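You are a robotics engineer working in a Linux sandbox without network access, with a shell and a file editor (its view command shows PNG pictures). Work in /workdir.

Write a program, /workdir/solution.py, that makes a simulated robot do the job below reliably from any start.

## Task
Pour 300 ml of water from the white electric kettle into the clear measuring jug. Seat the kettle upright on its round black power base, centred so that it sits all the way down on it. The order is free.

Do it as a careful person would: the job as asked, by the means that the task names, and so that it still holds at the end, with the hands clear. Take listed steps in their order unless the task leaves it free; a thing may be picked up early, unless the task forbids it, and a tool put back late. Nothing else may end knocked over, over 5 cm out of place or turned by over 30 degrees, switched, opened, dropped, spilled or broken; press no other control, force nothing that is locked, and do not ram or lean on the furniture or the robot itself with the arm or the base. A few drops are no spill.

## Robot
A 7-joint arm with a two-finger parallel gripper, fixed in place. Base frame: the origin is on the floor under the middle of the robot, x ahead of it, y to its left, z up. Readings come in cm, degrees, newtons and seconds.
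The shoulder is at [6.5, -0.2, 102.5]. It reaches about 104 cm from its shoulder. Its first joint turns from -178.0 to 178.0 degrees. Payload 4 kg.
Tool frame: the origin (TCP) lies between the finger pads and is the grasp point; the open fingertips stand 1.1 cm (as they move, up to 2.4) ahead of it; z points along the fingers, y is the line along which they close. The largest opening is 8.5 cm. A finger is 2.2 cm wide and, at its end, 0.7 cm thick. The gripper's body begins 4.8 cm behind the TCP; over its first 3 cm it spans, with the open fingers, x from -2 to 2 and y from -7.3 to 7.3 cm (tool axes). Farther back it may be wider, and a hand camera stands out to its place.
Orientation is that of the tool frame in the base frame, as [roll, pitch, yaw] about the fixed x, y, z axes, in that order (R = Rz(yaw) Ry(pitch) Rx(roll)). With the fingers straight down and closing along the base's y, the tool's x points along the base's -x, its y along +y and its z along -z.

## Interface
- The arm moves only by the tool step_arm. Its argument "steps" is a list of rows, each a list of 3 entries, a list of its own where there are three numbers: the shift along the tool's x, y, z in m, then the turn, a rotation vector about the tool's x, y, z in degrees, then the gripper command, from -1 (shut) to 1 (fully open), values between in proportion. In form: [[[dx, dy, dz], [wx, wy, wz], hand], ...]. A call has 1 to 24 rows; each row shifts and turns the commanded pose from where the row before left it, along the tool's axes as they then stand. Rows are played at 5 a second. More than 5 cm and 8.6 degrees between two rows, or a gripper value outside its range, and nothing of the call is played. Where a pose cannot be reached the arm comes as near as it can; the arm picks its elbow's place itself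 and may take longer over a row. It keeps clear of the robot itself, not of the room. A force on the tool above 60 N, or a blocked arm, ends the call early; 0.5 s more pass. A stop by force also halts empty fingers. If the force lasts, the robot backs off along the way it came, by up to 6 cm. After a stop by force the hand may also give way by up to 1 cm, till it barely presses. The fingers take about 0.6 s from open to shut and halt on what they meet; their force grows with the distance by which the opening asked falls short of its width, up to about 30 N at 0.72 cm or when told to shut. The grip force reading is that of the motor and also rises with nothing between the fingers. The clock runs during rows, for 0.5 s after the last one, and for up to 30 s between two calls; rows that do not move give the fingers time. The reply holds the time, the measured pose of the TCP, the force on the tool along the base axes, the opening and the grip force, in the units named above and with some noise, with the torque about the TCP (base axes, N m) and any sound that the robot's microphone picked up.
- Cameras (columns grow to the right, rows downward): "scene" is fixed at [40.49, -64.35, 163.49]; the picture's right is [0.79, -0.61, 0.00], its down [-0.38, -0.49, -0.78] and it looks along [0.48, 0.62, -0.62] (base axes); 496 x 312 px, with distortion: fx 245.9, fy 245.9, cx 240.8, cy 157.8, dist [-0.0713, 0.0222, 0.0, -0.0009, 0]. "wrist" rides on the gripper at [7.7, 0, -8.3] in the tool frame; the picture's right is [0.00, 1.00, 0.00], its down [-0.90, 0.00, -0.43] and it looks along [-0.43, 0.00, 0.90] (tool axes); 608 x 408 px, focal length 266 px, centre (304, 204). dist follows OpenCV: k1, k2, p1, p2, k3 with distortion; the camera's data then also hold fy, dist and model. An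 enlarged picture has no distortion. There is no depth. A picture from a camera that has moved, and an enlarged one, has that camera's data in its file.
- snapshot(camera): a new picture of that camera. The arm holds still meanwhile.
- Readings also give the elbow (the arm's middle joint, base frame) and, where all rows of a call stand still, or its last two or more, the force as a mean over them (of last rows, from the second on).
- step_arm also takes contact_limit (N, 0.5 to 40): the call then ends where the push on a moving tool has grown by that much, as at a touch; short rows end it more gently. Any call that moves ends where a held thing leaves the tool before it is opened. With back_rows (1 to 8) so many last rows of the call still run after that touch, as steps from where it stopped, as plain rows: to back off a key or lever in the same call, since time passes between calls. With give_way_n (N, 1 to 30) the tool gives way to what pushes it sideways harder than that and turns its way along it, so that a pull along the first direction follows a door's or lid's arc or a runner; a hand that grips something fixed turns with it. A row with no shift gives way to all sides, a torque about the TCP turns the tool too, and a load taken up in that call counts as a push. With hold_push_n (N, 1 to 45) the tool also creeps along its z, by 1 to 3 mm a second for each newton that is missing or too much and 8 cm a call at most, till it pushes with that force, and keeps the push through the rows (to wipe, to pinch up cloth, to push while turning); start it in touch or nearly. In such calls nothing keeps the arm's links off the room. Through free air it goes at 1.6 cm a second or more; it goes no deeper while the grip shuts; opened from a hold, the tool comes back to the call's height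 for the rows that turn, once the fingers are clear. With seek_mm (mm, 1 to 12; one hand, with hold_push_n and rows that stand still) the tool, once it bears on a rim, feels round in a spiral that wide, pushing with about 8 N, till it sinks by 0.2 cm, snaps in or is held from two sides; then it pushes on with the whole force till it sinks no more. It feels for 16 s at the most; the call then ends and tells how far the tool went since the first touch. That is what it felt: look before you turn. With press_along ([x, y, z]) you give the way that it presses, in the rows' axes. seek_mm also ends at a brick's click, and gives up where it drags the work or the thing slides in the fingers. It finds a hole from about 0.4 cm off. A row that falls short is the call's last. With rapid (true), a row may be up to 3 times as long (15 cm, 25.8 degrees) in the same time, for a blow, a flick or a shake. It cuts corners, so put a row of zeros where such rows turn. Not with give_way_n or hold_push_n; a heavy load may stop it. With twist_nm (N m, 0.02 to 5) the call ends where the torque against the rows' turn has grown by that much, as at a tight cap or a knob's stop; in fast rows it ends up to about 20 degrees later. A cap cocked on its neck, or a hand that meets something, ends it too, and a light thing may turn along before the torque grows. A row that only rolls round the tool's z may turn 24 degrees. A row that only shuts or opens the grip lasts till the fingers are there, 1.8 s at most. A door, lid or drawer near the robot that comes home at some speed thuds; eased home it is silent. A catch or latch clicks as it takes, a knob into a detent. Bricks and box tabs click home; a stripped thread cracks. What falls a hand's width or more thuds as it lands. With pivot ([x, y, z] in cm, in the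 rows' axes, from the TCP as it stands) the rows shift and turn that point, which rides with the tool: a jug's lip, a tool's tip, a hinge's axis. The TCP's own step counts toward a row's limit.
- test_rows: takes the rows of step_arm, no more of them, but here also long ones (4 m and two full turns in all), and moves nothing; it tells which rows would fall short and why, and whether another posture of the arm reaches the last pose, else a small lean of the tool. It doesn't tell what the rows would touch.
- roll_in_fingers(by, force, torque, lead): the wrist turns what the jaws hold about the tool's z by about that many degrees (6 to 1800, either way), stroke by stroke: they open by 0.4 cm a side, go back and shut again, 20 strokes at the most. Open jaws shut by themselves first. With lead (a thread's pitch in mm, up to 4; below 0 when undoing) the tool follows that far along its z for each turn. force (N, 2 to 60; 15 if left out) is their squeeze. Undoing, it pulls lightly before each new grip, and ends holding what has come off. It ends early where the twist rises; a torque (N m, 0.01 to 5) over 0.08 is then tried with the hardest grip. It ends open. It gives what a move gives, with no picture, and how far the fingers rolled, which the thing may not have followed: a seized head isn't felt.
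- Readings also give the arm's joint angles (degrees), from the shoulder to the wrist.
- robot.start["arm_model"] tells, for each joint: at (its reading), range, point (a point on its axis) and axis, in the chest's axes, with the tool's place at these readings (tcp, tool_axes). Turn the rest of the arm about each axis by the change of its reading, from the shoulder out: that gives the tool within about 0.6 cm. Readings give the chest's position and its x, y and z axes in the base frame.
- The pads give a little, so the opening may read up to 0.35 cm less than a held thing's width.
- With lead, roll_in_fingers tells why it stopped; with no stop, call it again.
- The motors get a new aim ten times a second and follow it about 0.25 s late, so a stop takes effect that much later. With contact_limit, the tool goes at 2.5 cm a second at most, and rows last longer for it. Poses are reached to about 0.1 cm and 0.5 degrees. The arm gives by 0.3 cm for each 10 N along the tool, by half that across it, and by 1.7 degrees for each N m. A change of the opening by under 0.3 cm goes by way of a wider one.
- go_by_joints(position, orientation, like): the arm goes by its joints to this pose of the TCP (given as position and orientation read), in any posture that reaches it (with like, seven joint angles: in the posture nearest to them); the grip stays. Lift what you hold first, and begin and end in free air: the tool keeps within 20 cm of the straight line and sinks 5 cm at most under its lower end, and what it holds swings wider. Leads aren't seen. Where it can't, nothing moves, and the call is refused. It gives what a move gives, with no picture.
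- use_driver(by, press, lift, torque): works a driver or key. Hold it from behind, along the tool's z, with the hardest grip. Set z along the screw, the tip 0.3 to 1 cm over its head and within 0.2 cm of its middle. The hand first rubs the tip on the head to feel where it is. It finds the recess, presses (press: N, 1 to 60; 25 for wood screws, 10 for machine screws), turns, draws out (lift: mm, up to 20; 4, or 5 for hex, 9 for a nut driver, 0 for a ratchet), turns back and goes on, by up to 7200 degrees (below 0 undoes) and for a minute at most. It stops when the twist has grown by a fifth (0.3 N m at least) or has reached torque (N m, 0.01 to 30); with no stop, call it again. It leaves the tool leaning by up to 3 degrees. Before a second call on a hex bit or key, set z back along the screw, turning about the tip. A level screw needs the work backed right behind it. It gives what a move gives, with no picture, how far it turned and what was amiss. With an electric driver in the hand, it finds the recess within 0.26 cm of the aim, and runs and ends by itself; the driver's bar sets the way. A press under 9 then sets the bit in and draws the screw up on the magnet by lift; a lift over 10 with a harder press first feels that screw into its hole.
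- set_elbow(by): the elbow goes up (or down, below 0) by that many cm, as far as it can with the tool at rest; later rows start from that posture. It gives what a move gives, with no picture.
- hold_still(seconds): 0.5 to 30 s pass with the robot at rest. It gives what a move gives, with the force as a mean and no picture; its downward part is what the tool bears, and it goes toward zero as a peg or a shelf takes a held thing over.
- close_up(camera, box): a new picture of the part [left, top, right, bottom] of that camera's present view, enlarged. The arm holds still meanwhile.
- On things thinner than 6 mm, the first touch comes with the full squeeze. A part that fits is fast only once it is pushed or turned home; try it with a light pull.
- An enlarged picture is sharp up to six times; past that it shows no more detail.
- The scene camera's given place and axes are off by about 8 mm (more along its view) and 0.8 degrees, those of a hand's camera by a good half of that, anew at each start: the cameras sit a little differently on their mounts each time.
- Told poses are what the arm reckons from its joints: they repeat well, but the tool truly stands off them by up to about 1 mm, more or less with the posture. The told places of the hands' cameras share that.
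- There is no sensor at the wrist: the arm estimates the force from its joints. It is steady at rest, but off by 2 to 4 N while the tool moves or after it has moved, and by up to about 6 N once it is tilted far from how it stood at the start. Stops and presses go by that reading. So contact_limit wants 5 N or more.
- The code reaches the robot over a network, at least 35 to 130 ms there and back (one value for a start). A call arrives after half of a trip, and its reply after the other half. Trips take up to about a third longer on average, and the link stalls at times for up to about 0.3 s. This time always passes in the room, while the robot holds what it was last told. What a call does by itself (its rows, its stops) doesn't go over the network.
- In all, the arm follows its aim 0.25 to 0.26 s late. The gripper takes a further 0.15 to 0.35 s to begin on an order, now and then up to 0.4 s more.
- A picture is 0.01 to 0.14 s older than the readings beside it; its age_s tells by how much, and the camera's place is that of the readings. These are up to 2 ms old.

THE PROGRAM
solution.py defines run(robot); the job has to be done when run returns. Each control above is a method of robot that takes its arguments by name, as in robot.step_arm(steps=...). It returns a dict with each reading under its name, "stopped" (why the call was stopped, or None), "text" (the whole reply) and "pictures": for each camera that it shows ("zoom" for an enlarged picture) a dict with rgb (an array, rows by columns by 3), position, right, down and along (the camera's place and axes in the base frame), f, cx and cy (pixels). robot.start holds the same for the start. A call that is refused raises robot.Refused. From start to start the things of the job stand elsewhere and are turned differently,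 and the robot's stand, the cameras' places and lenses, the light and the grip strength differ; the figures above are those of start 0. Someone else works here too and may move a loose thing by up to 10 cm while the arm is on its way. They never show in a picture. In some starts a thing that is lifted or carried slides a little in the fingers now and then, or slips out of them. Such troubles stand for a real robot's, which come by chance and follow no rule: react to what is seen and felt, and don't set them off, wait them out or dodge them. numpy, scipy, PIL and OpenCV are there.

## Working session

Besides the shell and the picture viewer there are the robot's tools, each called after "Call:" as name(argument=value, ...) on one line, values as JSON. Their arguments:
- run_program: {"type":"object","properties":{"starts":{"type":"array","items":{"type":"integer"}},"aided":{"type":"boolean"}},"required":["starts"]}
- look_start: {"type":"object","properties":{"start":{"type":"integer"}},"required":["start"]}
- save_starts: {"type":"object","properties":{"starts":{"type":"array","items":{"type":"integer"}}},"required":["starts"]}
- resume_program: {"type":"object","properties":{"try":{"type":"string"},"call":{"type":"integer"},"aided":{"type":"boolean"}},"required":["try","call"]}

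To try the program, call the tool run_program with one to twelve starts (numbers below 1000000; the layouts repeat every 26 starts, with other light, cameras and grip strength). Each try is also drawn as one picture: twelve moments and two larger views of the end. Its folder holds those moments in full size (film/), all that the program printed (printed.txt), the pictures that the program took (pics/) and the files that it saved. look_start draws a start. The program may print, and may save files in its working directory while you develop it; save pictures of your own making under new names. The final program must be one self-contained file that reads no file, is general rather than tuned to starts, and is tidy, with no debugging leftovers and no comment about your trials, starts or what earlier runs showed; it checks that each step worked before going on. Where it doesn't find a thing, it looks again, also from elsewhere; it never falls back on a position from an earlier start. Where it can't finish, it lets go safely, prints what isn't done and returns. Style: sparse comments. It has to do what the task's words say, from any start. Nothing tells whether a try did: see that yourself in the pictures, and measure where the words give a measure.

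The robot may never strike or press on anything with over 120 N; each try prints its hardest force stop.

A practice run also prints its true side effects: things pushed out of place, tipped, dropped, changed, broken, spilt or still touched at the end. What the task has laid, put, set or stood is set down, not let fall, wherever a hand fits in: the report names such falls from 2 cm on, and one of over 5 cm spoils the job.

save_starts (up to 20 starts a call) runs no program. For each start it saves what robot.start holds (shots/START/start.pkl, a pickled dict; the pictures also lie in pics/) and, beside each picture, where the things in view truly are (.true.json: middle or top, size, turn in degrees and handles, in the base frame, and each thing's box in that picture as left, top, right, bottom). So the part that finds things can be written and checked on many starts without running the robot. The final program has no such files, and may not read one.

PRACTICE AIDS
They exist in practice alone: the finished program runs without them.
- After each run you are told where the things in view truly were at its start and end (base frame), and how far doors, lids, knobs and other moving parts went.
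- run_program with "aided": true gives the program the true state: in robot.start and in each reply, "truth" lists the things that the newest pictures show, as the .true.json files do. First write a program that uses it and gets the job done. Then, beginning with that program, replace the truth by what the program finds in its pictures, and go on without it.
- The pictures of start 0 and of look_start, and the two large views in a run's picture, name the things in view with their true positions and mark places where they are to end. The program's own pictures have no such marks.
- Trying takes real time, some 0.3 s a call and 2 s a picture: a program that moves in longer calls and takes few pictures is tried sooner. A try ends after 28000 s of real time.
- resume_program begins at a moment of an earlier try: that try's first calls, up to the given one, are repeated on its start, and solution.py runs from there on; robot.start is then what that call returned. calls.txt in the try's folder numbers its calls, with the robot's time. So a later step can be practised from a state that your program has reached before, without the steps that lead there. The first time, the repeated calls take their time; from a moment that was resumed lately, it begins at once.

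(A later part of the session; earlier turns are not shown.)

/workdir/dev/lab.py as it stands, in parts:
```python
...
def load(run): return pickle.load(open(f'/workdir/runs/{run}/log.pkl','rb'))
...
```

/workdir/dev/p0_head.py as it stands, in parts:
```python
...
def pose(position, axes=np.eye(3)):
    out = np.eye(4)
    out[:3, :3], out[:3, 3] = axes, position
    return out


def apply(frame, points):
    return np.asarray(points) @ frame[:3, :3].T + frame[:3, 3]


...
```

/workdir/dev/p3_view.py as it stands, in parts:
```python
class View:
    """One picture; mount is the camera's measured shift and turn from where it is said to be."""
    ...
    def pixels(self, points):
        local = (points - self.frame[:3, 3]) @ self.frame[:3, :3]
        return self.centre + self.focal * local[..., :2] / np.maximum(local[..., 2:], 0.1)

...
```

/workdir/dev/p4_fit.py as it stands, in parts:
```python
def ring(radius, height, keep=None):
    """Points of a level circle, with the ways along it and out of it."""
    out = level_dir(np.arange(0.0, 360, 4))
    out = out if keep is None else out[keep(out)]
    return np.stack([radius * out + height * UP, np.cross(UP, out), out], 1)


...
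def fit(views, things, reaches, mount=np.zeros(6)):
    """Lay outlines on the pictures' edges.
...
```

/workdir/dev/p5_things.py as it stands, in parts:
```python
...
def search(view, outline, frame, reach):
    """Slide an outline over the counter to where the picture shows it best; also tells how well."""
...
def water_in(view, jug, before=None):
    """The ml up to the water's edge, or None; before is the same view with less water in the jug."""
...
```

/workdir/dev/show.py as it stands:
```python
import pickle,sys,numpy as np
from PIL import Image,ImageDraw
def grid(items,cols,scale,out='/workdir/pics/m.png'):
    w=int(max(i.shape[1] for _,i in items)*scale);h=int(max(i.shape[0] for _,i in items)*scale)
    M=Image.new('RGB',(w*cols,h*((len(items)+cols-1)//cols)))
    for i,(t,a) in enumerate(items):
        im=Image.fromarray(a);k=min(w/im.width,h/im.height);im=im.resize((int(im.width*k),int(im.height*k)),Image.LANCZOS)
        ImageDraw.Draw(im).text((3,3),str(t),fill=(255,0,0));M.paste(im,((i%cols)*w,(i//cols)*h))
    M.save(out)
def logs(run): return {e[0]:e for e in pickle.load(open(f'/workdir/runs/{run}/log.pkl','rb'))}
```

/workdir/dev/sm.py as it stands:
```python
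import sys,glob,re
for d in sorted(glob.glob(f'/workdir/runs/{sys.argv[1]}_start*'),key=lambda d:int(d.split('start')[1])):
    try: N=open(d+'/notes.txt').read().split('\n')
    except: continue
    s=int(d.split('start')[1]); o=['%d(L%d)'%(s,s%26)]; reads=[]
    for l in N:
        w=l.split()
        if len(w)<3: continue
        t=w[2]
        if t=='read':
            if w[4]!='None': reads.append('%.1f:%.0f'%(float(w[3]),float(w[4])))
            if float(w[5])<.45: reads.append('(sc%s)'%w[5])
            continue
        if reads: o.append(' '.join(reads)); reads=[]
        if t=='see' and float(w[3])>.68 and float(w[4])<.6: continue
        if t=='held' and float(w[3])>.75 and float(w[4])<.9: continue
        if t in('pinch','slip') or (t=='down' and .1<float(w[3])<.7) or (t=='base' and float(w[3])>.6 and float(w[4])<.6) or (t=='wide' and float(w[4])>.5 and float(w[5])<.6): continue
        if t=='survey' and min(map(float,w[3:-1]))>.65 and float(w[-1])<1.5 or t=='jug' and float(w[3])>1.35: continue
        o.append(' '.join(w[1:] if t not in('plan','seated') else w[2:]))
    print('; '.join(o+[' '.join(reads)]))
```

Call:
run_program(starts=[5,14,15,16,17,18,19,20,21,22,24,25], aided=true)

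```text
start 5: the program ran to its end; ended at 195 s after 141 calls; force stops 0; side effects: none; picture: runs/031_start5/film.png
truly, at the start (base frame, cm): electric kettle middle [33.1, 16.2, 97.8], turned -22.0 degrees; measuring jug middle [37.0, -6.7, 95.2], turned 8.0 degrees; kettle base top [73.2, 17.3, 89.7], turned -87.0 degrees; kettle lid middle [30.5, 17.3, 107.9], turned to -0.0 degrees (shut 0.0, open 82.0); kettle switch middle [31.6, 6.4, 90.2], turned to -0.0 degrees (shut 0.0, open 14.0); dish cloth middle [40.9, -21.3, 89.4], its own corners [[38.8, -17.6, 88.1], [35.0, -23.3, 88.1], [48.1, -28.5, 88.1], [50.4, -9.8, 88.1]], 30% lying open; kitchen scale tare button middle [57.9, -13.0, 89.9], slid to -0.0 (shut 0.0, open 0.2)
truly, at the end (base frame, cm): electric kettle middle [72.6, 13.9, 99.4], turned -103.0 degrees; measuring jug middle [37.0, -6.7, 95.2], turned 8.0 degrees; teaspoon middle [51.0, 34.5, 88.7], turned -82.0 degrees; top drawer middle [43.8, 27.5, 76.6], slid to 0.0 (shut 0.0, open 47.5)
truly, parts that move: kettle lid turns from 0 (shut) to 82 (open) degrees: -0 at the start, -0 to -0 on the way, -0 at the end; kettle switch turns from 0 (shut) to 14 (open) degrees: -0 at the start, -0 to -0 on the way, 0 at the end; kitchen scale tare button slides from 0 (shut) to 2 (open) mm: -0 at the start, -0 to -0 on the way, -0 at the end; top drawer slides from 0 (shut) to 475 (open) mm: 0 at the start, 0 to 0 on the way, 0 at the end; second drawer slides from 0 (shut) to 475 (open) mm: 0 at the start, 0 to 0 on the way, 0 at the end; dial turns from 0 (shut) to 355 (open) degrees: 0 at the start, 0 to 0 on the way, 0 at the end; lunch box lid turns from 0 (shut) to 105 (open) degrees: -0 at the start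, -0 to -0 on the way, -0 at the end
Done: the jug holds about 295 ml and the kettle is seated on its base.

start 14: the program ran to its end; ended at 212 s after 146 calls; force stops 0; side effects: none; picture: runs/031_start14/film.png
truly, at the start (base frame, cm): electric kettle middle [37.4, 21.6, 97.8], turned -119.0 degrees; measuring jug middle [31.4, -5.9, 95.2], turned 81.0 degrees; kettle base top [82.4, 15.4, 89.7], turned 179.0 degrees; kettle lid middle [38.8, 24.1, 107.9], turned to -0.0 degrees (shut 0.0, open 82.0); kettle switch middle [27.8, 24.2, 90.2], turned to -0.0 degrees (shut 0.0, open 14.0)
truly, at the end (base frame, cm): electric kettle middle [82.3, 12.3, 99.4], turned -87.0 degrees; measuring jug middle [31.4, -5.9, 95.2], turned 81.0 degrees
truly, parts that move: kettle lid turns from 0 (shut) to 82 (open) degrees: -0 at the start, -0 to -0 on the way, -0 at the end; kettle switch turns from 0 (shut) to 14 (open) degrees: -0 at the start, -0 to -0 on the way, 0 at the end; top drawer slides from 0 (shut) to 475 (open) mm: 0 at the start, 0 to 0 on the way, 0 at the end; second drawer slides from 0 (shut) to 475 (open) mm: 0 at the start, 0 to 0 on the way, 0 at the end; dial turns from 0 (shut) to 355 (open) degrees: 0 at the start, 0 to 0 on the way, 0 at the end; lunch box lid turns from 0 (shut) to 105 (open) degrees: -0 at the start, -0 to -0 on the way, -0 at the end
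Not done: the jug holds about 355 ml.

start 15: the program ran to its end; ended at 225 s after 152 calls; force stops 0; side effects: none; picture: runs/031_start15/film.png
truly, at the start (base frame, cm): electric kettle middle [32.9, 25.9, 97.8], turned -120.0 degrees; measuring jug middle [33.3, -5.5, 95.2], turned -14.0 degrees; kettle base top [66.8, 12.8, 89.7], turned -88.0 degrees; dish cloth middle [40.9, -21.3, 89.4], its own corners [[38.8, -17.6, 88.1], [35.0, -23.3, 88.1], [48.1, -28.5, 88.1], [50.4, -9.9, 88.1]], 30% lying open; kitchen scale tare button middle [57.9, -13.0, 89.9], slid to -0.0 (shut 0.0, open 0.2)
truly, at the end (base frame, cm): electric kettle middle [65.2, 10.2, 99.4], turned -118.0 degrees; measuring jug middle [33.3, -5.5, 95.2], turned -14.0 degrees; dish cloth middle [40.9, -21.3, 89.4], its own corners [[38.8, -17.6, 88.1], [35.0, -23.3, 88.1], [48.1, -28.5, 88.1], [50.4, -9.9, 88.1]], 30% lying open
truly, parts that move: kitchen scale tare button slides from 0 (shut) to 2 (open) mm: -0 at the start, -0 to -0 on the way, -0 at the end; kettle lid turns from 0 (shut) to 82 (open) degrees: -0 at the start, -0 to -0 on the way, -0 at the end; kettle switch turns from 0 (shut) to 14 (open) degrees: -0 at the start, -0 to -0 on the way, 0 at the end; top drawer slides from 0 (shut) to 475 (open) mm: 0 at the start, 0 to 0 on the way, 0 at the end; second drawer slides from 0 (shut) to 475 (open) mm: 0 at the start, 0 to 0 on the way, 0 at the end; lunch box lid turns from 0 (shut) to 105 (open) degrees: -0 at the start, -0 to -0 on the way, -0 at the end
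Done: the jug holds about 298 ml and the kettle is seated on its base.

start 16: the program ran to its end; ended at 207 s after 149 calls; force stops 0; side effects: none; picture: runs/031_start16/film.png
truly, at the start (base frame, cm): electric kettle middle [36.5, 44.5, 97.8], turned 3.0 degrees; measuring jug middle [42.0, 6.8, 95.2], turned -60.0 degrees; kettle base top [71.5, 19.5, 89.7], turned -104.0 degrees; kettle lid middle [33.7, 44.4, 107.9], turned to -0.0 degrees (shut 0.0, open 82.0); kettle switch middle [39.5, 35.0, 90.2], turned to -0.0 degrees (shut 0.0, open 14.0); teaspoon middle [56.0, 39.5, 88.7], turned -82.0 degrees
truly, at the end (base frame, cm): electric kettle middle [69.9, 16.8, 99.4], turned -118.0 degrees; measuring jug middle [42.0, 6.8, 95.2], turned -60.0 degrees; dish cloth middle [45.9, -16.3, 89.4], its own corners [[43.8, -12.6, 88.1], [40.0, -18.3, 88.1], [53.1, -23.5, 88.1], [55.4, -4.9, 88.1]], 30% lying open; kitchen scale tare button middle [62.9, -8.0, 89.9], slid to -0.0 (shut 0.0, open 0.2)
truly, parts that move: kettle lid turns from 0 (shut) to 82 (open) degrees: -0 at the start, -0 to -0 on the way, -0 at the end; kettle switch turns from 0 (shut) to 14 (open) degrees: -0 at the start, -0 to -0 on the way, 0 at the end; top drawer slides from 0 (shut) to 475 (open) mm: 0 at the start, 0 to 0 on the way, 0 at the end; second drawer slides from 0 (shut) to 475 (open) mm: 0 at the start, 0 to 0 on the way, 0 at the end; kitchen scale tare button slides from 0 (shut) to 2 (open) mm: -0 at the start, -0 to -0 on the way, -0 at the end; lunch box lid turns from 0 (shut) to 105 (open) degrees: -0 at the start, -0 to -0 on the way, -0 at the end
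Done: the jug holds about 314 ml and the kettle is seated on its base.

start 17: the program ran to its end; ended at 199 s after 146 calls; force stops 0; side effects: none; picture: runs/031_start17/film.png
truly, at the start (base frame, cm): electric kettle middle [30.4, 29.2, 97.8], turned 87.0 degrees; measuring jug middle [29.6, 2.1, 95.2], turned -159.0 degrees; kettle base top [71.4, 20.3, 89.7], turned -72.0 degrees; kettle lid middle [30.2, 26.4, 107.9], turned to -0.0 degrees (shut 0.0, open 82.0); kettle switch middle [40.1, 31.2, 90.2], turned to -0.0 degrees (shut 0.0, open 14.0)
truly, at the end (base frame, cm): electric kettle middle [69.9, 17.7, 99.4], turned -113.0 degrees; measuring jug middle [29.6, 2.1, 95.2], turned -159.0 degrees; dish cloth middle [40.9, -16.3, 89.4], its own corners [[38.8, -12.6, 88.1], [35.0, -18.3, 88.1], [48.1, -23.5, 88.1], [50.4, -4.9, 88.1]], 30% lying open
truly, parts that move: kettle lid turns from 0 (shut) to 82 (open) degrees: -0 at the start, -0 to -0 on the way, -0 at the end; kettle switch turns from 0 (shut) to 14 (open) degrees: -0 at the start, -0 to -0 on the way, 0 at the end; top drawer slides from 0 (shut) to 475 (open) mm: 0 at the start, 0 to 0 on the way, 0 at the end; second drawer slides from 0 (shut) to 475 (open) mm: 0 at the start, 0 to 0 on the way, 0 at the end; kitchen scale tare button slides from 0 (shut) to 2 (open) mm: -0 at the start, -0 to -0 on the way, -0 at the end; lunch box lid turns from 0 (shut) to 105 (open) degrees: -0 at the start, -0 to -0 on the way, -0 at the end
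Done: the jug holds about 293 ml and the kettle is seated on its base.

start 18: the program ran to its end; ended at 211 s after 147 calls; force stops 0; side effects: none; picture: runs/031_start18/film.png
truly, at the start (base frame, cm): electric kettle middle [47.0, 24.8, 97.8], turned -90.0 degrees; measuring jug middle [48.0, 3.5, 95.2], turned -90.0 degrees; kettle base top [84.0, 20.0, 89.7], turned -90.0 degrees; kettle lid middle [47.1, 27.6, 107.9], turned to -0.0 degrees (shut 0.0, open 82.0); kettle switch middle [37.3, 22.4, 90.2], turned to -0.0 degrees (shut 0.0, open 14.0); dish cloth middle [50.9, -16.3, 89.4], its own corners [[48.8, -12.6, 88.1], [45.0, -18.3, 88.1], [58.1, -23.5, 88.1], [60.4, -4.9, 88.1]], 30% lying open
truly, at the end (base frame, cm): electric kettle middle [82.2, 17.5, 99.4], turned -122.0 degrees; measuring jug middle [48.0, 3.5, 95.2], turned -90.0 degrees
truly, parts that move: kettle lid turns from 0 (shut) to 82 (open) degrees: -0 at the start, -0 to -0 on the way, -0 at the end; kettle switch turns from 0 (shut) to 14 (open) degrees: -0 at the start, -0 to -0 on the way, 0 at the end; top drawer slides from 0 (shut) to 475 (open) mm: 0 at the start, 0 to 0 on the way, 0 at the end; second drawer slides from 0 (shut) to 475 (open) mm: 0 at the start, 0 to 0 on the way, 0 at the end; kitchen scale tare button slides from 0 (shut) to 2 (open) mm: -0 at the start, -0 to -0 on the way, -0 at the end; lunch box lid turns from 0 (shut) to 105 (open) degrees: -0 at the start, -0 to -0 on the way, -0 at the end
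Done: the jug holds about 299 ml and the kettle is seated on its base.

start 19: the program ran to its end; ended at 506 s after 411 calls; force stops 0; side effects: none; picture: runs/031_start19/film.png
truly, at the start (base frame, cm): electric kettle middle [34.4, 22.3, 97.8], turned -90.0 degrees; measuring jug middle [31.8, -7.6, 95.2], turned 162.0 degrees; kettle base top [82.7, 0.8, 90.0], turned -114.0 degrees; dish cloth middle [40.9, -26.3, 89.4], its own corners [[38.8, -22.6, 88.1], [35.0, -28.3, 88.1], [48.1, -33.5, 88.1], [50.4, -14.9, 88.1]], 30% lying open; kitchen scale tare button middle [57.5, -18.6, 89.9], slid to -0.0 (shut 0.0, open 0.2); kettle lid middle [34.5, 25.1, 107.9], turned to -0.0 degrees (shut 0.0, open 82.0)
truly, at the end (base frame, cm): electric kettle middle [81.3, -2.0, 100.1], turned -112.0 degrees; measuring jug middle [31.8, -7.6, 95.2], turned 162.0 degrees
truly, parts that move: kitchen scale tare button slides from 0 (shut) to 2 (open) mm: -0 at the start, -0 to -0 on the way, -0 at the end; kettle lid turns from 0 (shut) to 82 (open) degrees: -0 at the start, -0 to -0 on the way, -0 at the end; kettle switch turns from 0 (shut) to 14 (open) degrees: -0 at the start, -0 to -0 on the way, 0 at the end; top drawer slides from 0 (shut) to 475 (open) mm: 0 at the start, 0 to 0 on the way, 0 at the end; second drawer slides from 0 (shut) to 475 (open) mm: 0 at the start, 0 to 0 on the way, 0 at the end; dial turns from 0 (shut) to 355 (open) degrees: 0 at the start, 0 to 0 on the way, 0 at the end; lunch box lid turns from 0 (shut) to 105 (open) degrees: -0 at the start, -0 to -0 on the way, -0 at the end
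Starting over: the kettle does not hang on the fingers as it should.
Starting over: the kettle was not found.
Starting over: the kettle was not found.
Starting over: the kettle was not found.
Not done: the kettle is not seated on its base.

start 20: the program ran to its end; ended at 343 s after 369 calls; force stops 0; side effects: none; picture: runs/031_start20/film.png
truly, at the start (base frame, cm): electric kettle middle [37.0, 25.9, 97.8], turned 175.0 degrees; measuring jug middle [40.2, -3.9, 95.2], turned -174.0 degrees; kettle base top [87.1, 8.5, 90.6], turned 125.0 degrees; dish cloth middle [45.9, -16.3, 89.4], its own corners [[43.8, -12.6, 88.1], [40.0, -18.3, 88.1], [53.1, -23.5, 88.1], [55.4, -4.9, 88.1]], 30% lying open; kettle lid middle [39.8, 25.6, 107.9], turned to -0.0 degrees (shut 0.0, open 82.0); kitchen scale tare button middle [61.6, -9.0, 89.9], slid to -0.0 (shut 0.0, open 0.2)
truly, at the end (base frame, cm): electric kettle middle [86.7, 5.5, 100.6], turned -119.0 degrees; measuring jug middle [40.2, -3.9, 95.2], turned -174.0 degrees
truly, parts that move: kettle lid turns from 0 (shut) to 82 (open) degrees: -0 at the start, -0 to -0 on the way, -0 at the end; kitchen scale tare button slides from 0 (shut) to 2 (open) mm: -0 at the start, -0 to -0 on the way, -0 at the end; kettle switch turns from 0 (shut) to 14 (open) degrees: -0 at the start, -0 to -0 on the way, 0 at the end; top drawer slides from 0 (shut) to 475 (open) mm: 0 at the start, 0 to 0 on the way, 0 at the end; lunch box lid turns from 0 (shut) to 105 (open) degrees: -0 at the start, -0 to -0 on the way, -0 at the end; dial turns from 0 (shut) to 355 (open) degrees: 0 at the start, 0 to 0 on the way, 0 at the end
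Starting over: the kettle is not where it was set down.
Starting over: the kettle was not found.
Starting over: the kettle was not found.
Starting over: the kettle was not found.
Starting over: the kettle was not found.
Starting over: the kettle was not found.
Starting over: the kettle was not found.
Starting over: the kettle was not found.
Not done: the jug holds about 133 ml and the kettle is not seated on its base.

start 21: the program ran to its end; ended at 208 s after 154 calls; force stops 0; side effects: none; picture: runs/031_start21/film.png
truly, at the start (base frame, cm): electric kettle middle [27.9, 34.6, 97.8], turned 93.0 degrees; measuring jug middle [30.2, 7.0, 95.2], turned 112.0 degrees; kettle base top [74.0, 20.0, 89.7], turned -90.0 degrees; kettle lid middle [28.0, 31.8, 107.9], turned to -0.0 degrees (shut 0.0, open 82.0); dish cloth middle [40.9, -16.3, 89.4], its own corners [[38.8, -12.6, 88.1], [35.0, -18.3, 88.1], [48.1, -23.5, 88.1], [50.4, -4.9, 88.1]], 30% lying open; kitchen scale tare button middle [57.9, -8.0, 89.9], slid to -0.0 (shut 0.0, open 0.2)
truly, at the end (base frame, cm): electric kettle middle [72.4, 17.7, 99.4], turned -118.0 degrees; measuring jug middle [30.2, 7.0, 95.2], turned 112.0 degrees
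truly, parts that move: kettle lid turns from 0 (shut) to 82 (open) degrees: -0 at the start, -0 to -0 on the way, -0 at the end; kitchen scale tare button slides from 0 (shut) to 2 (open) mm: -0 at the start, -0 to -0 on the way, -0 at the end; kettle switch turns from 0 (shut) to 14 (open) degrees: -0 at the start, -0 to -0 on the way, 0 at the end; top drawer slides from 0 (shut) to 475 (open) mm: 0 at the start, 0 to 0 on the way, 0 at the end; second drawer slides from 0 (shut) to 475 (open) mm: 0 at the start, 0 to 0 on the way, 0 at the end; lunch box lid turns from 0 (shut) to 105 (open) degrees: -0 at the start, -0 to -0 on the way, -0 at the end
Done: the jug holds about 317 ml and the kettle is seated on its base.

start 22: the program ran to its end; ended at 212 s after 148 calls; force stops 0; side effects: none; picture: runs/031_start22/film.png
truly, at the start (base frame, cm): electric kettle middle [34.4, 44.5, 97.8], turned -9.0 degrees; measuring jug middle [44.8, 13.7, 95.2], turned -98.0 degrees; kettle base top [80.2, 30.3, 89.7], turned -160.0 degrees; kettle lid middle [31.6, 45.0, 107.9], turned to -0.0 degrees (shut 0.0, open 82.0); kettle switch middle [35.3, 34.6, 90.2], turned to -0.0 degrees (shut 0.0, open 14.0)
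truly, at the end (base frame, cm): electric kettle middle [79.2, 27.5, 99.4], turned -113.0 degrees; measuring jug middle [44.8, 13.7, 95.2], turned -98.0 degrees; dish cloth middle [40.9, -6.3, 89.4], its own corners [[38.8, -2.6, 88.1], [35.0, -8.3, 88.1], [48.1, -13.5, 88.1], [50.4, 5.2, 88.1]], 30% lying open; kitchen scale tare button middle [57.9, 2.0, 89.9], slid to -0.0 (shut 0.0, open 0.2); teapot lid middle [69.4, -12.5, 100.9], turned 0.0 degrees; teapot middle [69.0, -12.5, 93.9], turned 0.0 degrees
truly, parts that move: kettle lid turns from 0 (shut) to 82 (open) degrees: -0 at the start, -0 to -0 on the way, -0 at the end; kettle switch turns from 0 (shut) to 14 (open) degrees: -0 at the start, -0 to -0 on the way, 0 at the end; top drawer slides from 0 (shut) to 475 (open) mm: 0 at the start, 0 to 0 on the way, 0 at the end; lunch box lid turns from 0 (shut) to 105 (open) degrees: -0 at the start, -0 to -0 on the way, -0 at the end; dial turns from 0 (shut) to 355 (open) degrees: 0 at the start, 0 to 0 on the way, 0 at the end; kitchen scale tare button slides from 0 (shut) to 2 (open) mm: -0 at the start, -0 to -0 on the way, -0 at the end
Done: the jug holds about 311 ml and the kettle is seated on its base.

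start 24: the program ran to its end; ended at 193 s after 140 calls; force stops 0; side effects: none; picture: runs/031_start24/film.png
truly, at the start (base frame, cm): electric kettle middle [32.3, 42.9, 97.8], turned -84.0 degrees; measuring jug middle [36.3, 6.1, 95.2], turned -116.0 degrees; kettle base top [82.5, 26.9, 89.7], turned -174.0 degrees; dish cloth middle [40.9, -11.3, 89.4], its own corners [[38.8, -7.6, 88.1], [35.0, -13.3, 88.1], [48.1, -18.5, 88.1], [50.4, 0.2, 88.1]], 30% lying open; kitchen scale tare button middle [57.9, -3.0, 89.9], slid to -0.0 (shut 0.0, open 0.2); teapot lid middle [69.4, -17.5, 100.9], turned 0.0 degrees; teapot middle [69.0, -17.5, 93.9], turned 0.0 degrees
truly, at the end (base frame, cm): electric kettle middle [81.4, 24.3, 99.4], turned -113.0 degrees; measuring jug middle [36.3, 6.1, 95.2], turned -116.0 degrees
truly, parts that move: kitchen scale tare button slides from 0 (shut) to 2 (open) mm: -0 at the start, -0 to -0 on the way, -0 at the end; kettle lid turns from 0 (shut) to 82 (open) degrees: -0 at the start, -0 to -0 on the way, -0 at the end; kettle switch turns from 0 (shut) to 14 (open) degrees: -0 at the start, -0 to -0 on the way, 0 at the end; top drawer slides from 0 (shut) to 475 (open) mm: 0 at the start, 0 to 0 on the way, 0 at the end; second drawer slides from 0 (shut) to 475 (open) mm: 0 at the start, 0 to 0 on the way, 0 at the end; lunch box lid turns from 0 (shut) to 105 (open) degrees: -0 at the start, -0 to -0 on the way, -0 at the end
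Done: the jug holds about 313 ml and the kettle is seated on its base.

start 25: the program ran to its end; ended at 208 s after 141 calls; force stops 0; side effects: none; picture: runs/031_start25/film.png
truly, at the start (base frame, cm): electric kettle middle [41.8, 16.9, 97.8], turned 101.0 degrees; measuring jug middle [34.6, -9.7, 95.2], turned 56.0 degrees; kettle base top [72.1, 13.9, 89.7], turned -82.0 degrees; kettle lid middle [42.3, 14.1, 107.9], turned to -0.0 degrees (shut 0.0, open 82.0); kettle switch middle [50.8, 21.1, 90.2], turned to -0.0 degrees (shut 0.0, open 14.0); dish cloth middle [45.9, -21.3, 89.4], its own corners [[43.8, -17.6, 88.1], [40.0, -23.3, 88.1], [53.1, -28.5, 88.1], [55.4, -9.9, 88.1]], 30% lying open
truly, at the end (base frame, cm): electric kettle middle [71.3, 11.0, 99.4], turned -102.0 degrees; measuring jug middle [34.6, -9.7, 95.2], turned 56.0 degrees; dish cloth middle [45.9, -21.3, 89.4], its own corners [[43.8, -17.6, 88.1], [40.0, -23.3, 88.1], [53.1, -28.5, 88.1], [55.4, -9.9, 88.1]], 30% lying open
truly, parts that move: kettle lid turns from 0 (shut) to 82 (open) degrees: -0 at the start, -0 to -0 on the way, -0 at the end; kettle switch turns from 0 (shut) to 14 (open) degrees: -0 at the start, -0 to -0 on the way, 0 at the end; top drawer slides from 0 (shut) to 475 (open) mm: 0 at the start, 0 to 0 on the way, 0 at the end; second drawer slides from 0 (shut) to 475 (open) mm: 0 at the start, 0 to 0 on the way, 0 at the end; kitchen scale tare button slides from 0 (shut) to 2 (open) mm: -0 at the start, -0 to -0 on the way, -0 at the end; lunch box lid turns from 0 (shut) to 105 (open) degrees: -0 at the start, -0 to -0 on the way, -0 at the end
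Done: the jug holds about 307 ml and the kettle is seated on its base.
```

```bash
cd /workdir/dev; python3 sm.py 031 | cut -c1-600
```

```text
5(L5); plan 10.67 12.00 -90.00; 75.0:44 80.0:161 83.9:260 85.0:295; seated 0.83 0.23 -0.13 -0.19 0.48 | r 1 0 0 s -0.2 0.1 -0.1; 85.0:298 85.0:256
14(L14); plan 4.01 4.00 5.00; 75.0:14 80.0:112 85.0:198 87.8:355; seated 0.86 0.01 0.23 0.03 1.11 | r 1 1 0 s -0.1 0.1 0.1; 87.8:347 87.8:337
15(L15); plan 4.95 8.00 10.00; 75.0:64 80.0:179 83.3:265 84.3:298; seated 0.88 -0.07 0.21 0.02 0.58 | r 1 0 0 s 0.0 0.2 0.1; 84.3:298 84.3:286 (sc0.42)
16(L16); plan 4.70 0.00 -85.00; 75.0:52 80.0:214 82.4:265 83.4:314; seated 0.87 -0.02 0.10 0.03 0.63 | r 1 0 1 s -0.1 0.3 0.1; 83.4:308 83.4:297
17(L17); plan 6.72 8.00 -80.00; 75.0:53 80.0:178 83.4:258 84.6:293; seated 0.83 -0.09 0.30 0.07 0.75 | r 1 0 0 s -0.1 0.1 0.2; 84.6:290 84.6:239
18(L18); plan 8.98 0.00 -20.00; 75.0:7 80.0:106 85.0:261 86.1:299; seated 0.86 0.19 0.13 0.08 0.90 | r 1 0 0 s -0.0 0.4 0.2; 86.1:298 86.1:289
19(L19); #13 survey 0.96 0.84 3.29; plan 5.48 8.00 -20.00; 75.0:84 80.0:204 82.7:278 83.3:298; #32 held 0.81 1.11 | r 6 3 0 s 0.0 0.2 1.2; #32 down 0.90 -2.20 8.80; seated 0.86 0.29 -0.00 0.93 9.22 | r 1 0 0 s 0.0 0.2 0.1; #41 base 0.65 0.65; #44 down 1.50 -1.43 8.80; seated 0.88 0.58 0.34 0.77 9.02 | r 1 0 0 s 0.0 0.2 0.1; #52 held 0.89 1.19 | r 6 3 -4 s 0.2 0.7 1.3; #53 base 0.67 1.23; #56 held 0.89 1.30 | r 7 3 -3 s 0.2 0.8 1.3; #57 held 0.89 1.30 | r 7 3 -3 s 0.2 0.8 1.3; seated 0.88 0.13 0.46 0.87 8.96 | r 1 0 0 s 0.0 0.2 0.1; #65 held 0.63 0.90 | r 0 1 -6 s 0.5 0.5 -0.5; #68 held 0.89 1.
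20(L20); #13 survey 0.98 0.65 0.53; plan 4.52 4.00 70.00; 75.0:19 80.0:133; #28 base 0.58 0.27; #31 down 1.20 4.52 13.20; seated 0.28 -0.43 1.01 0.54 4.23 | r 1 7 1 s -0.8 -1.5 -0.5; #47 survey 0.42 6.73; #58 survey 0.30 0.47 7.26; #69 survey 0.27 0.48 2.18; #80 survey 0.43 6.53; #91 survey 0.28 0.47 1.73; #102 survey 0.28 0.45 4.85; #113 survey 0.44 6.65; 
21(L21); plan 6.54 0.00 -70.00; 75.0:38 80.0:144 84.3:258 85.5:291 85.8:317; #30 base 0.91 0.75; #33 down 0.90 -7.88 4.10; seated 0.85 0.26 0.30 0.24 0.93 | r 1 0 -1 s -0.1 0.3 0.3; 85.8:315 85.8:298 (sc0.44)
22(L22); #2 joints [ 55. -19. -0. 73. -0. 100. 0.] [ 52. -19. -1. 73. -1. 100. 2.]; plan 3.28 0.00 -75.00; 75.0:7 80.0:106 85.0:248 86.4:311; seated 0.84 0.33 0.12 0.04 0.81 | r 1 0 0 s -0.1 0.3 0.1; 86.4:311 86.4:304
24(L24); plan 0.00 0.00 0.00; 80.0:170 83.6:233 85.5:313; #28 held 0.74 0.57 | r 2 2 2 s 0.1 -0.3 0.1; seated 0.83 0.36 0.24 0.03 0.86 | r 1 0 0 s 0.1 0.2 0.1; 85.5:295 85.5:311
25(L25); plan 7.91 8.00 -120.00; #16 see 0.67 0.08 | r 0 0 0 s 0.1 -0.1 -0.0; #16 joints [ -31. 27. 0. 86. 106. -97. -155.] [ -30. 27. 2. 85. 106. -98. -155.]; 80.0:114 85.0:277 85.7:307; seated 0.86 -0.20 0.19 0.14 1.15 | r 1 0 1 s 0.1 0.1 0.2; 85.7:307 85.7:235
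```

```bash
cd /workdir/dev; cat > t36.py <<'E'
exec(open('lab.py').read()); import sys
it=[]
for run in sys.argv[1:]:
    L=load(run); job=pickle.load(open(f'../runs/{run}/job.pkl','rb'))
    S=[e for e in L if e[0].startswith('Zzoom/glimpse/pour') or e[0].startswith('Zglimpse/pour')][-4:]
    for e in S:
        v=View(e[1],False,job['scene_mount']); j,sc=search(v,jug_outline,pose(job['jug']),3); j=fit([v],[(jug_outline,j,[.5,.5,.3,.3,.3,0])],(.8,.4,.2,.15))[0][0]
        w=water_in(v,j); im=e[1]['rgb'].copy(); px=v.pixels(apply(j,np.r_[ring(6,14.4)[:,0],ring(5,0)[:,0]])); lo=np.maximum(px.min(0)-8,0).astype(int); hi=(px.max(0)+8).astype(int)
        it.append(('%s %s'%(run[9:],w and round(w)),im[lo[1]:hi[1],lo[0]:hi[0]]))
grid(it,8,0.85)
E
python3 t36.py 031_start14 031_start24 031_start16 031_start20 031_start21 031_start22; grep -E 'read|gone' ../runs/031_start20/notes.txt | head
```

```text
97 #22 read 60.00 None 0.66
105 #23 read 65.00 None 0.66
113 #24 read 70.00 None 0.67
121 #25 read 75.00 18.99 0.67
129 #26 read 80.00 132.72 0.65
137 #27 read 84.65 None 0.64
342 #115 read 84.65 None 0.54
```

View /workdir/pics/m.png

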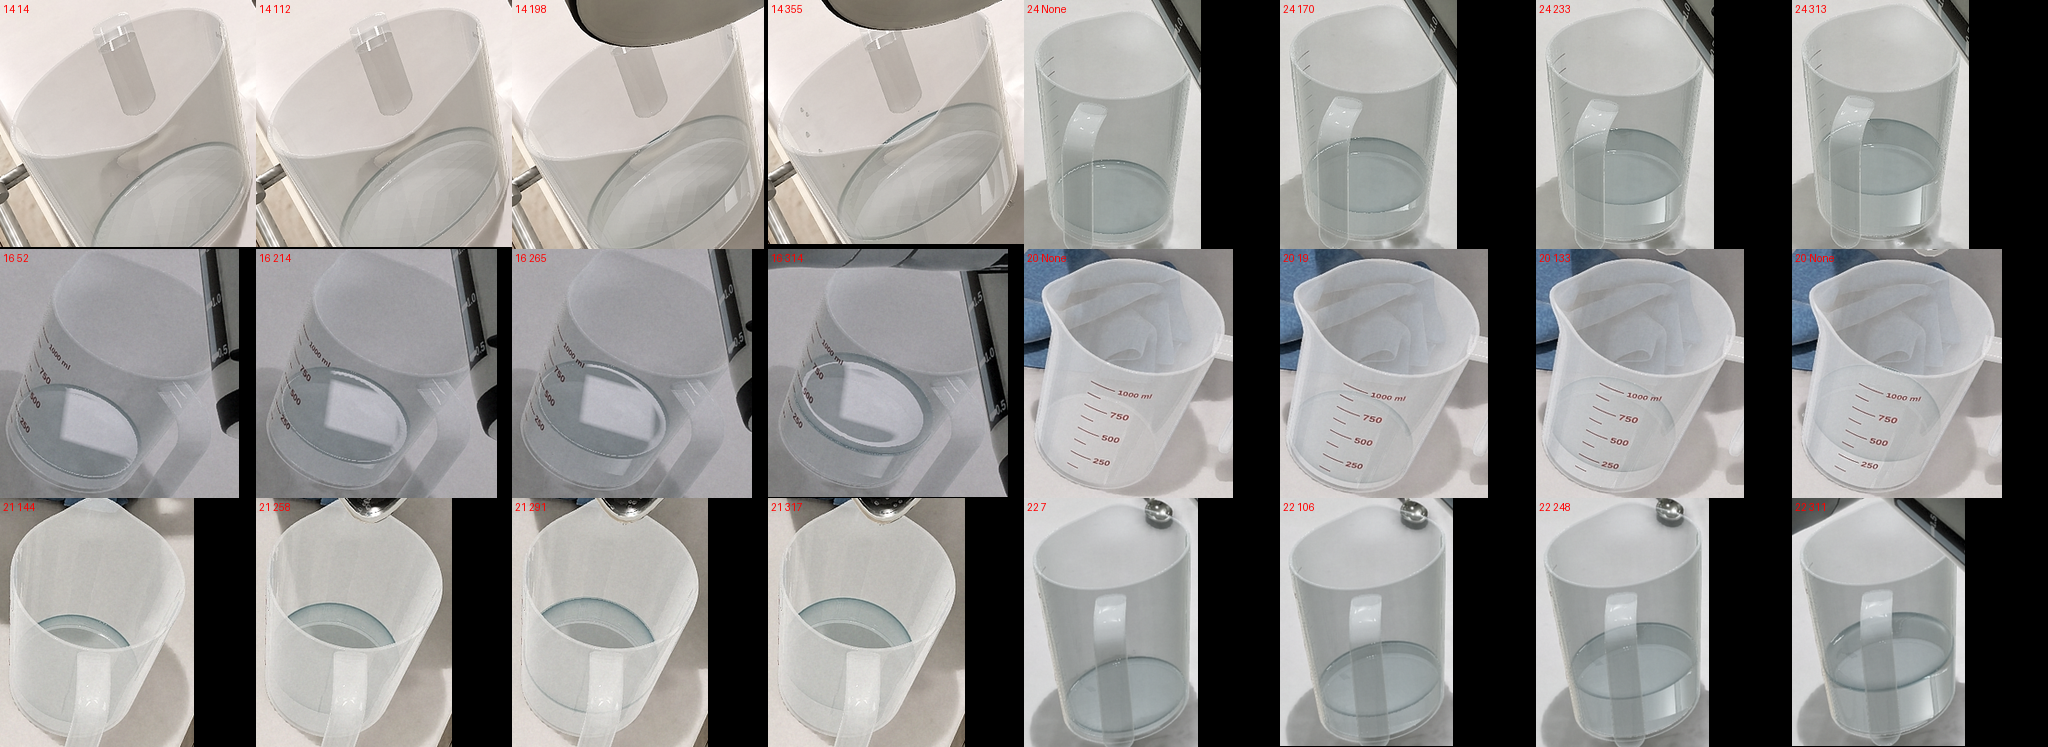

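```bash
cd /workdir/dev; ls; wc -l p*.py; cat mk.sh; cat e13.py; cat dbg.py
```

```text
dbg.py
e1.py
e10.py
e11.py
e12.py
e13.py
e14.py
e2.py
e3.py
e4.py
e5.py
e6.py
e7.py
e8.py
e9.py
ed.py
lab.py
lay.pkl
lib0.py
marks.npy
mk.sh
mont.py
mounts.pkl
old_arm.py
old_job.py
old_kin.py
p0_head.py
p1_kin.py
p2_arm.py
p3_view.py
p4_fit.py
p5_things.py
p6_tall.py
p7_plan.py
p8_job.py
posts.pkl
posts2.pkl
show.py
sm.py
t1.py
t10.py
t11.py
t12.py
t13.py
t14.py
t15.py
t16.py
t17.py
t18.py
t19.py
t2.py
t20.py
t21.py
t22.py
t23.py
t24.py
t25.py
t26.py
t27.py
t28.py
t29.py
t3.py
t30.py
t31.py
t32.py
t33.py
t34.py
t35.py
t36.py
t4.py
t5.py
t6.py
t7.py
t8.py
t9.py
vis0.py
   92 p0_head.py
   46 p1_kin.py
  103 p2_arm.py
   66 p3_view.py
   78 p4_fit.py
   93 p5_things.py
   34 p6_tall.py
  149 p7_plan.py
  343 p8_job.py
 1004 total
#!/bin/sh
cd /workdir/dev; cat p0_head.py p1_kin.py p2_arm.py p3_view.py p4_fit.py p5_things.py p6_tall.py p7_plan.py p8_job.py "$@" > ../solution.py; python3 -m py_compile ../solution.py

NOTES=[]; CUR={}
def note(tag,*v,E=None):
    s=tag+' '+' '.join('%.2f'%x if isinstance(x,(float,np.floating)) else str(x) for x in v)
    if E is not None and CUR.get('truth'):
        T=kpose({'truth':CUR['truth']})
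        if T is not None: s+=' | '+dpose(T,E,(0,0,0))
    NOTES.append('%.0f #%d %s'%(CUR.get('t',0),len(CUR['log']),s))
_run=run
def run(robot):
    log=CUR['log']=[]; last={'r':robot.start}; jobs=[]
    def rec(tag,r):
        a=last['r']; CUR['truth']=r.get('truth')
        for p in r['pictures'].values(): log.append((tag,p,a['position'],a['orientation'],a['joint angles'],r.get('truth'),a['width']))
        return r
    def who():
        import sys; f=sys._getframe(2); n=[]
        while f and len(n)<4: n.append(f.f_code.co_name); f=f.f_back
        return '/'.join(x for x in n[1:] if x not in('work','run'))
    rec('start',robot.start)
    class R:
        def __getattr__(s,k):
            f=getattr(robot,k)
            if k not in('step_arm','go_by_joints','set_elbow','hold_still'): return f
            def g(**kw):
                try: r=f(**kw)
                except robot.Refused as e: note('REFUSED',k,str(e)[:200],np.round(kw.get('like',0)),np.round(last['r']['joint angles'])); raise
                last['r']=r; CUR['t']=r['t']
                if r['stopped'] or 'out of reach' in r['text']: note('STOP',k,str(r['stopped'])[:50],np.round(r['position']),np.round(r['joint angles']),np.round(r['force']),[l for l in r['text'].split('\n') if 'out of reach' in l])
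                if k=='go_by_joints': note('joints',np.round(kw['like']),np.round(r['joint angles']))
                import re
                for l in r['text'].split('\n'):
                    if re.search('sound|heard',l,re.I): note('SOUND',l[:100])
                return r
            return g
        def snapshot(s,**k): return rec(who(),robot.snapshot(**k))
        def close_up(s,**k): return rec('Z'+who(),robot.close_up(**k))
    init=Job.__init__
    def ini(self,r): init(self,r); jobs.append(self)
    Job.__init__=ini
    try:
        _run(R()); J=jobs[0]
        try:
            w=View(J.robot.snapshot(camera='scene')['pictures']['scene'],False,J.scene_mount); J.read_jug(J.zoom(w,7.5))
            if J.planner: J.go(J.planner.view_jug(J.jug),1); J.read_jug(J.zoom(J.look(),7.5))
        except Trouble as t: note('after',t)
    finally:
        open('notes.txt','w').write('\n'.join(NOTES)+'\n')
        pickle.dump(log,open('log.pkl','wb')); pickle.dump({k:getattr(jobs[0],k) for k in ('wrist_mount','scene_mount','jug','base','kettle')},open('job.pkl','wb'))

import pickle, time
def things(d):
    out={}
    for t in d['truth']: out.setdefault(t['name'],{}).update(t)
    return out
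def kettle_truth(d):
    k=things(d)['electric kettle']
    c=np.array(k['centre'])-3.15*level_dir(k['yaw']); c[2]=k['foot_top_z'][0]
    return c,k['yaw']
def jug_truth(d):
    k=things(d)['measuring jug']
    c=np.array(k['centre'])-1.4*level_dir(k['yaw']); c[2]=88
    return c,k['yaw']
def rep(A,tag,sec=0.5):
    r=A.robot.hold_still(seconds=sec); A.reply=r
    k=things(r).get('electric kettle',{}) if 'truth' in r else {}
    print(tag,r['t'],'F',r['mean force'][2],'w',r['width'],r['grasp_force'],'K',k.get('centre'),k.get('yaw'),k.get('tilt'))
    return r
KPTS={('electric kettle','centre'):[3.15,0,9.8],('electric kettle','handles'):[12.51,0.0,11.3],('kettle lid','centre'):[.34,0.0,19.9],('kettle lid','handles'):[-1.28,0,22.2],('kettle lid','pivot'):[6.16,0,19.9],
 ('kettle switch','centre'):[5.58,-9.64,2.2],('kettle switch','handles'):[5.84,-10.07,2.6],('kettle switch','pivot'):[3.63,-6.26,2.2]}
def kpose(d):
    t=things(d); a=[];b=[]
    for (n,f),p in KPTS.items():
        if n in t and f in t[n]: a.append(p); b.append(np.ravel(t[n][f]))
    if len(a)<4: return None
    a=np.array(a);b=np.array(b); u=a-a.mean(0); v=b-b.mean(0)
    if 'kettle lid' in t: u=np.r_[u,[[0,8,0]]]; v=np.r_[v,[8*np.array(t['kettle lid']['axis'])]]
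    R=Rotation.align_vectors(v,u)[0].as_matrix()
    return pose(b.mean(0)-R@a.mean(0),R)
def dpose(T0,T1,at=(12.5,0,11.6)):
    D=np.linalg.inv(T0)@T1
    return 'r %d %d %d'%tuple(np.round(turn_of(D[:3,:3])))+' s %.1f %.1f %.1f'%tuple(apply(D,at)-at)
```

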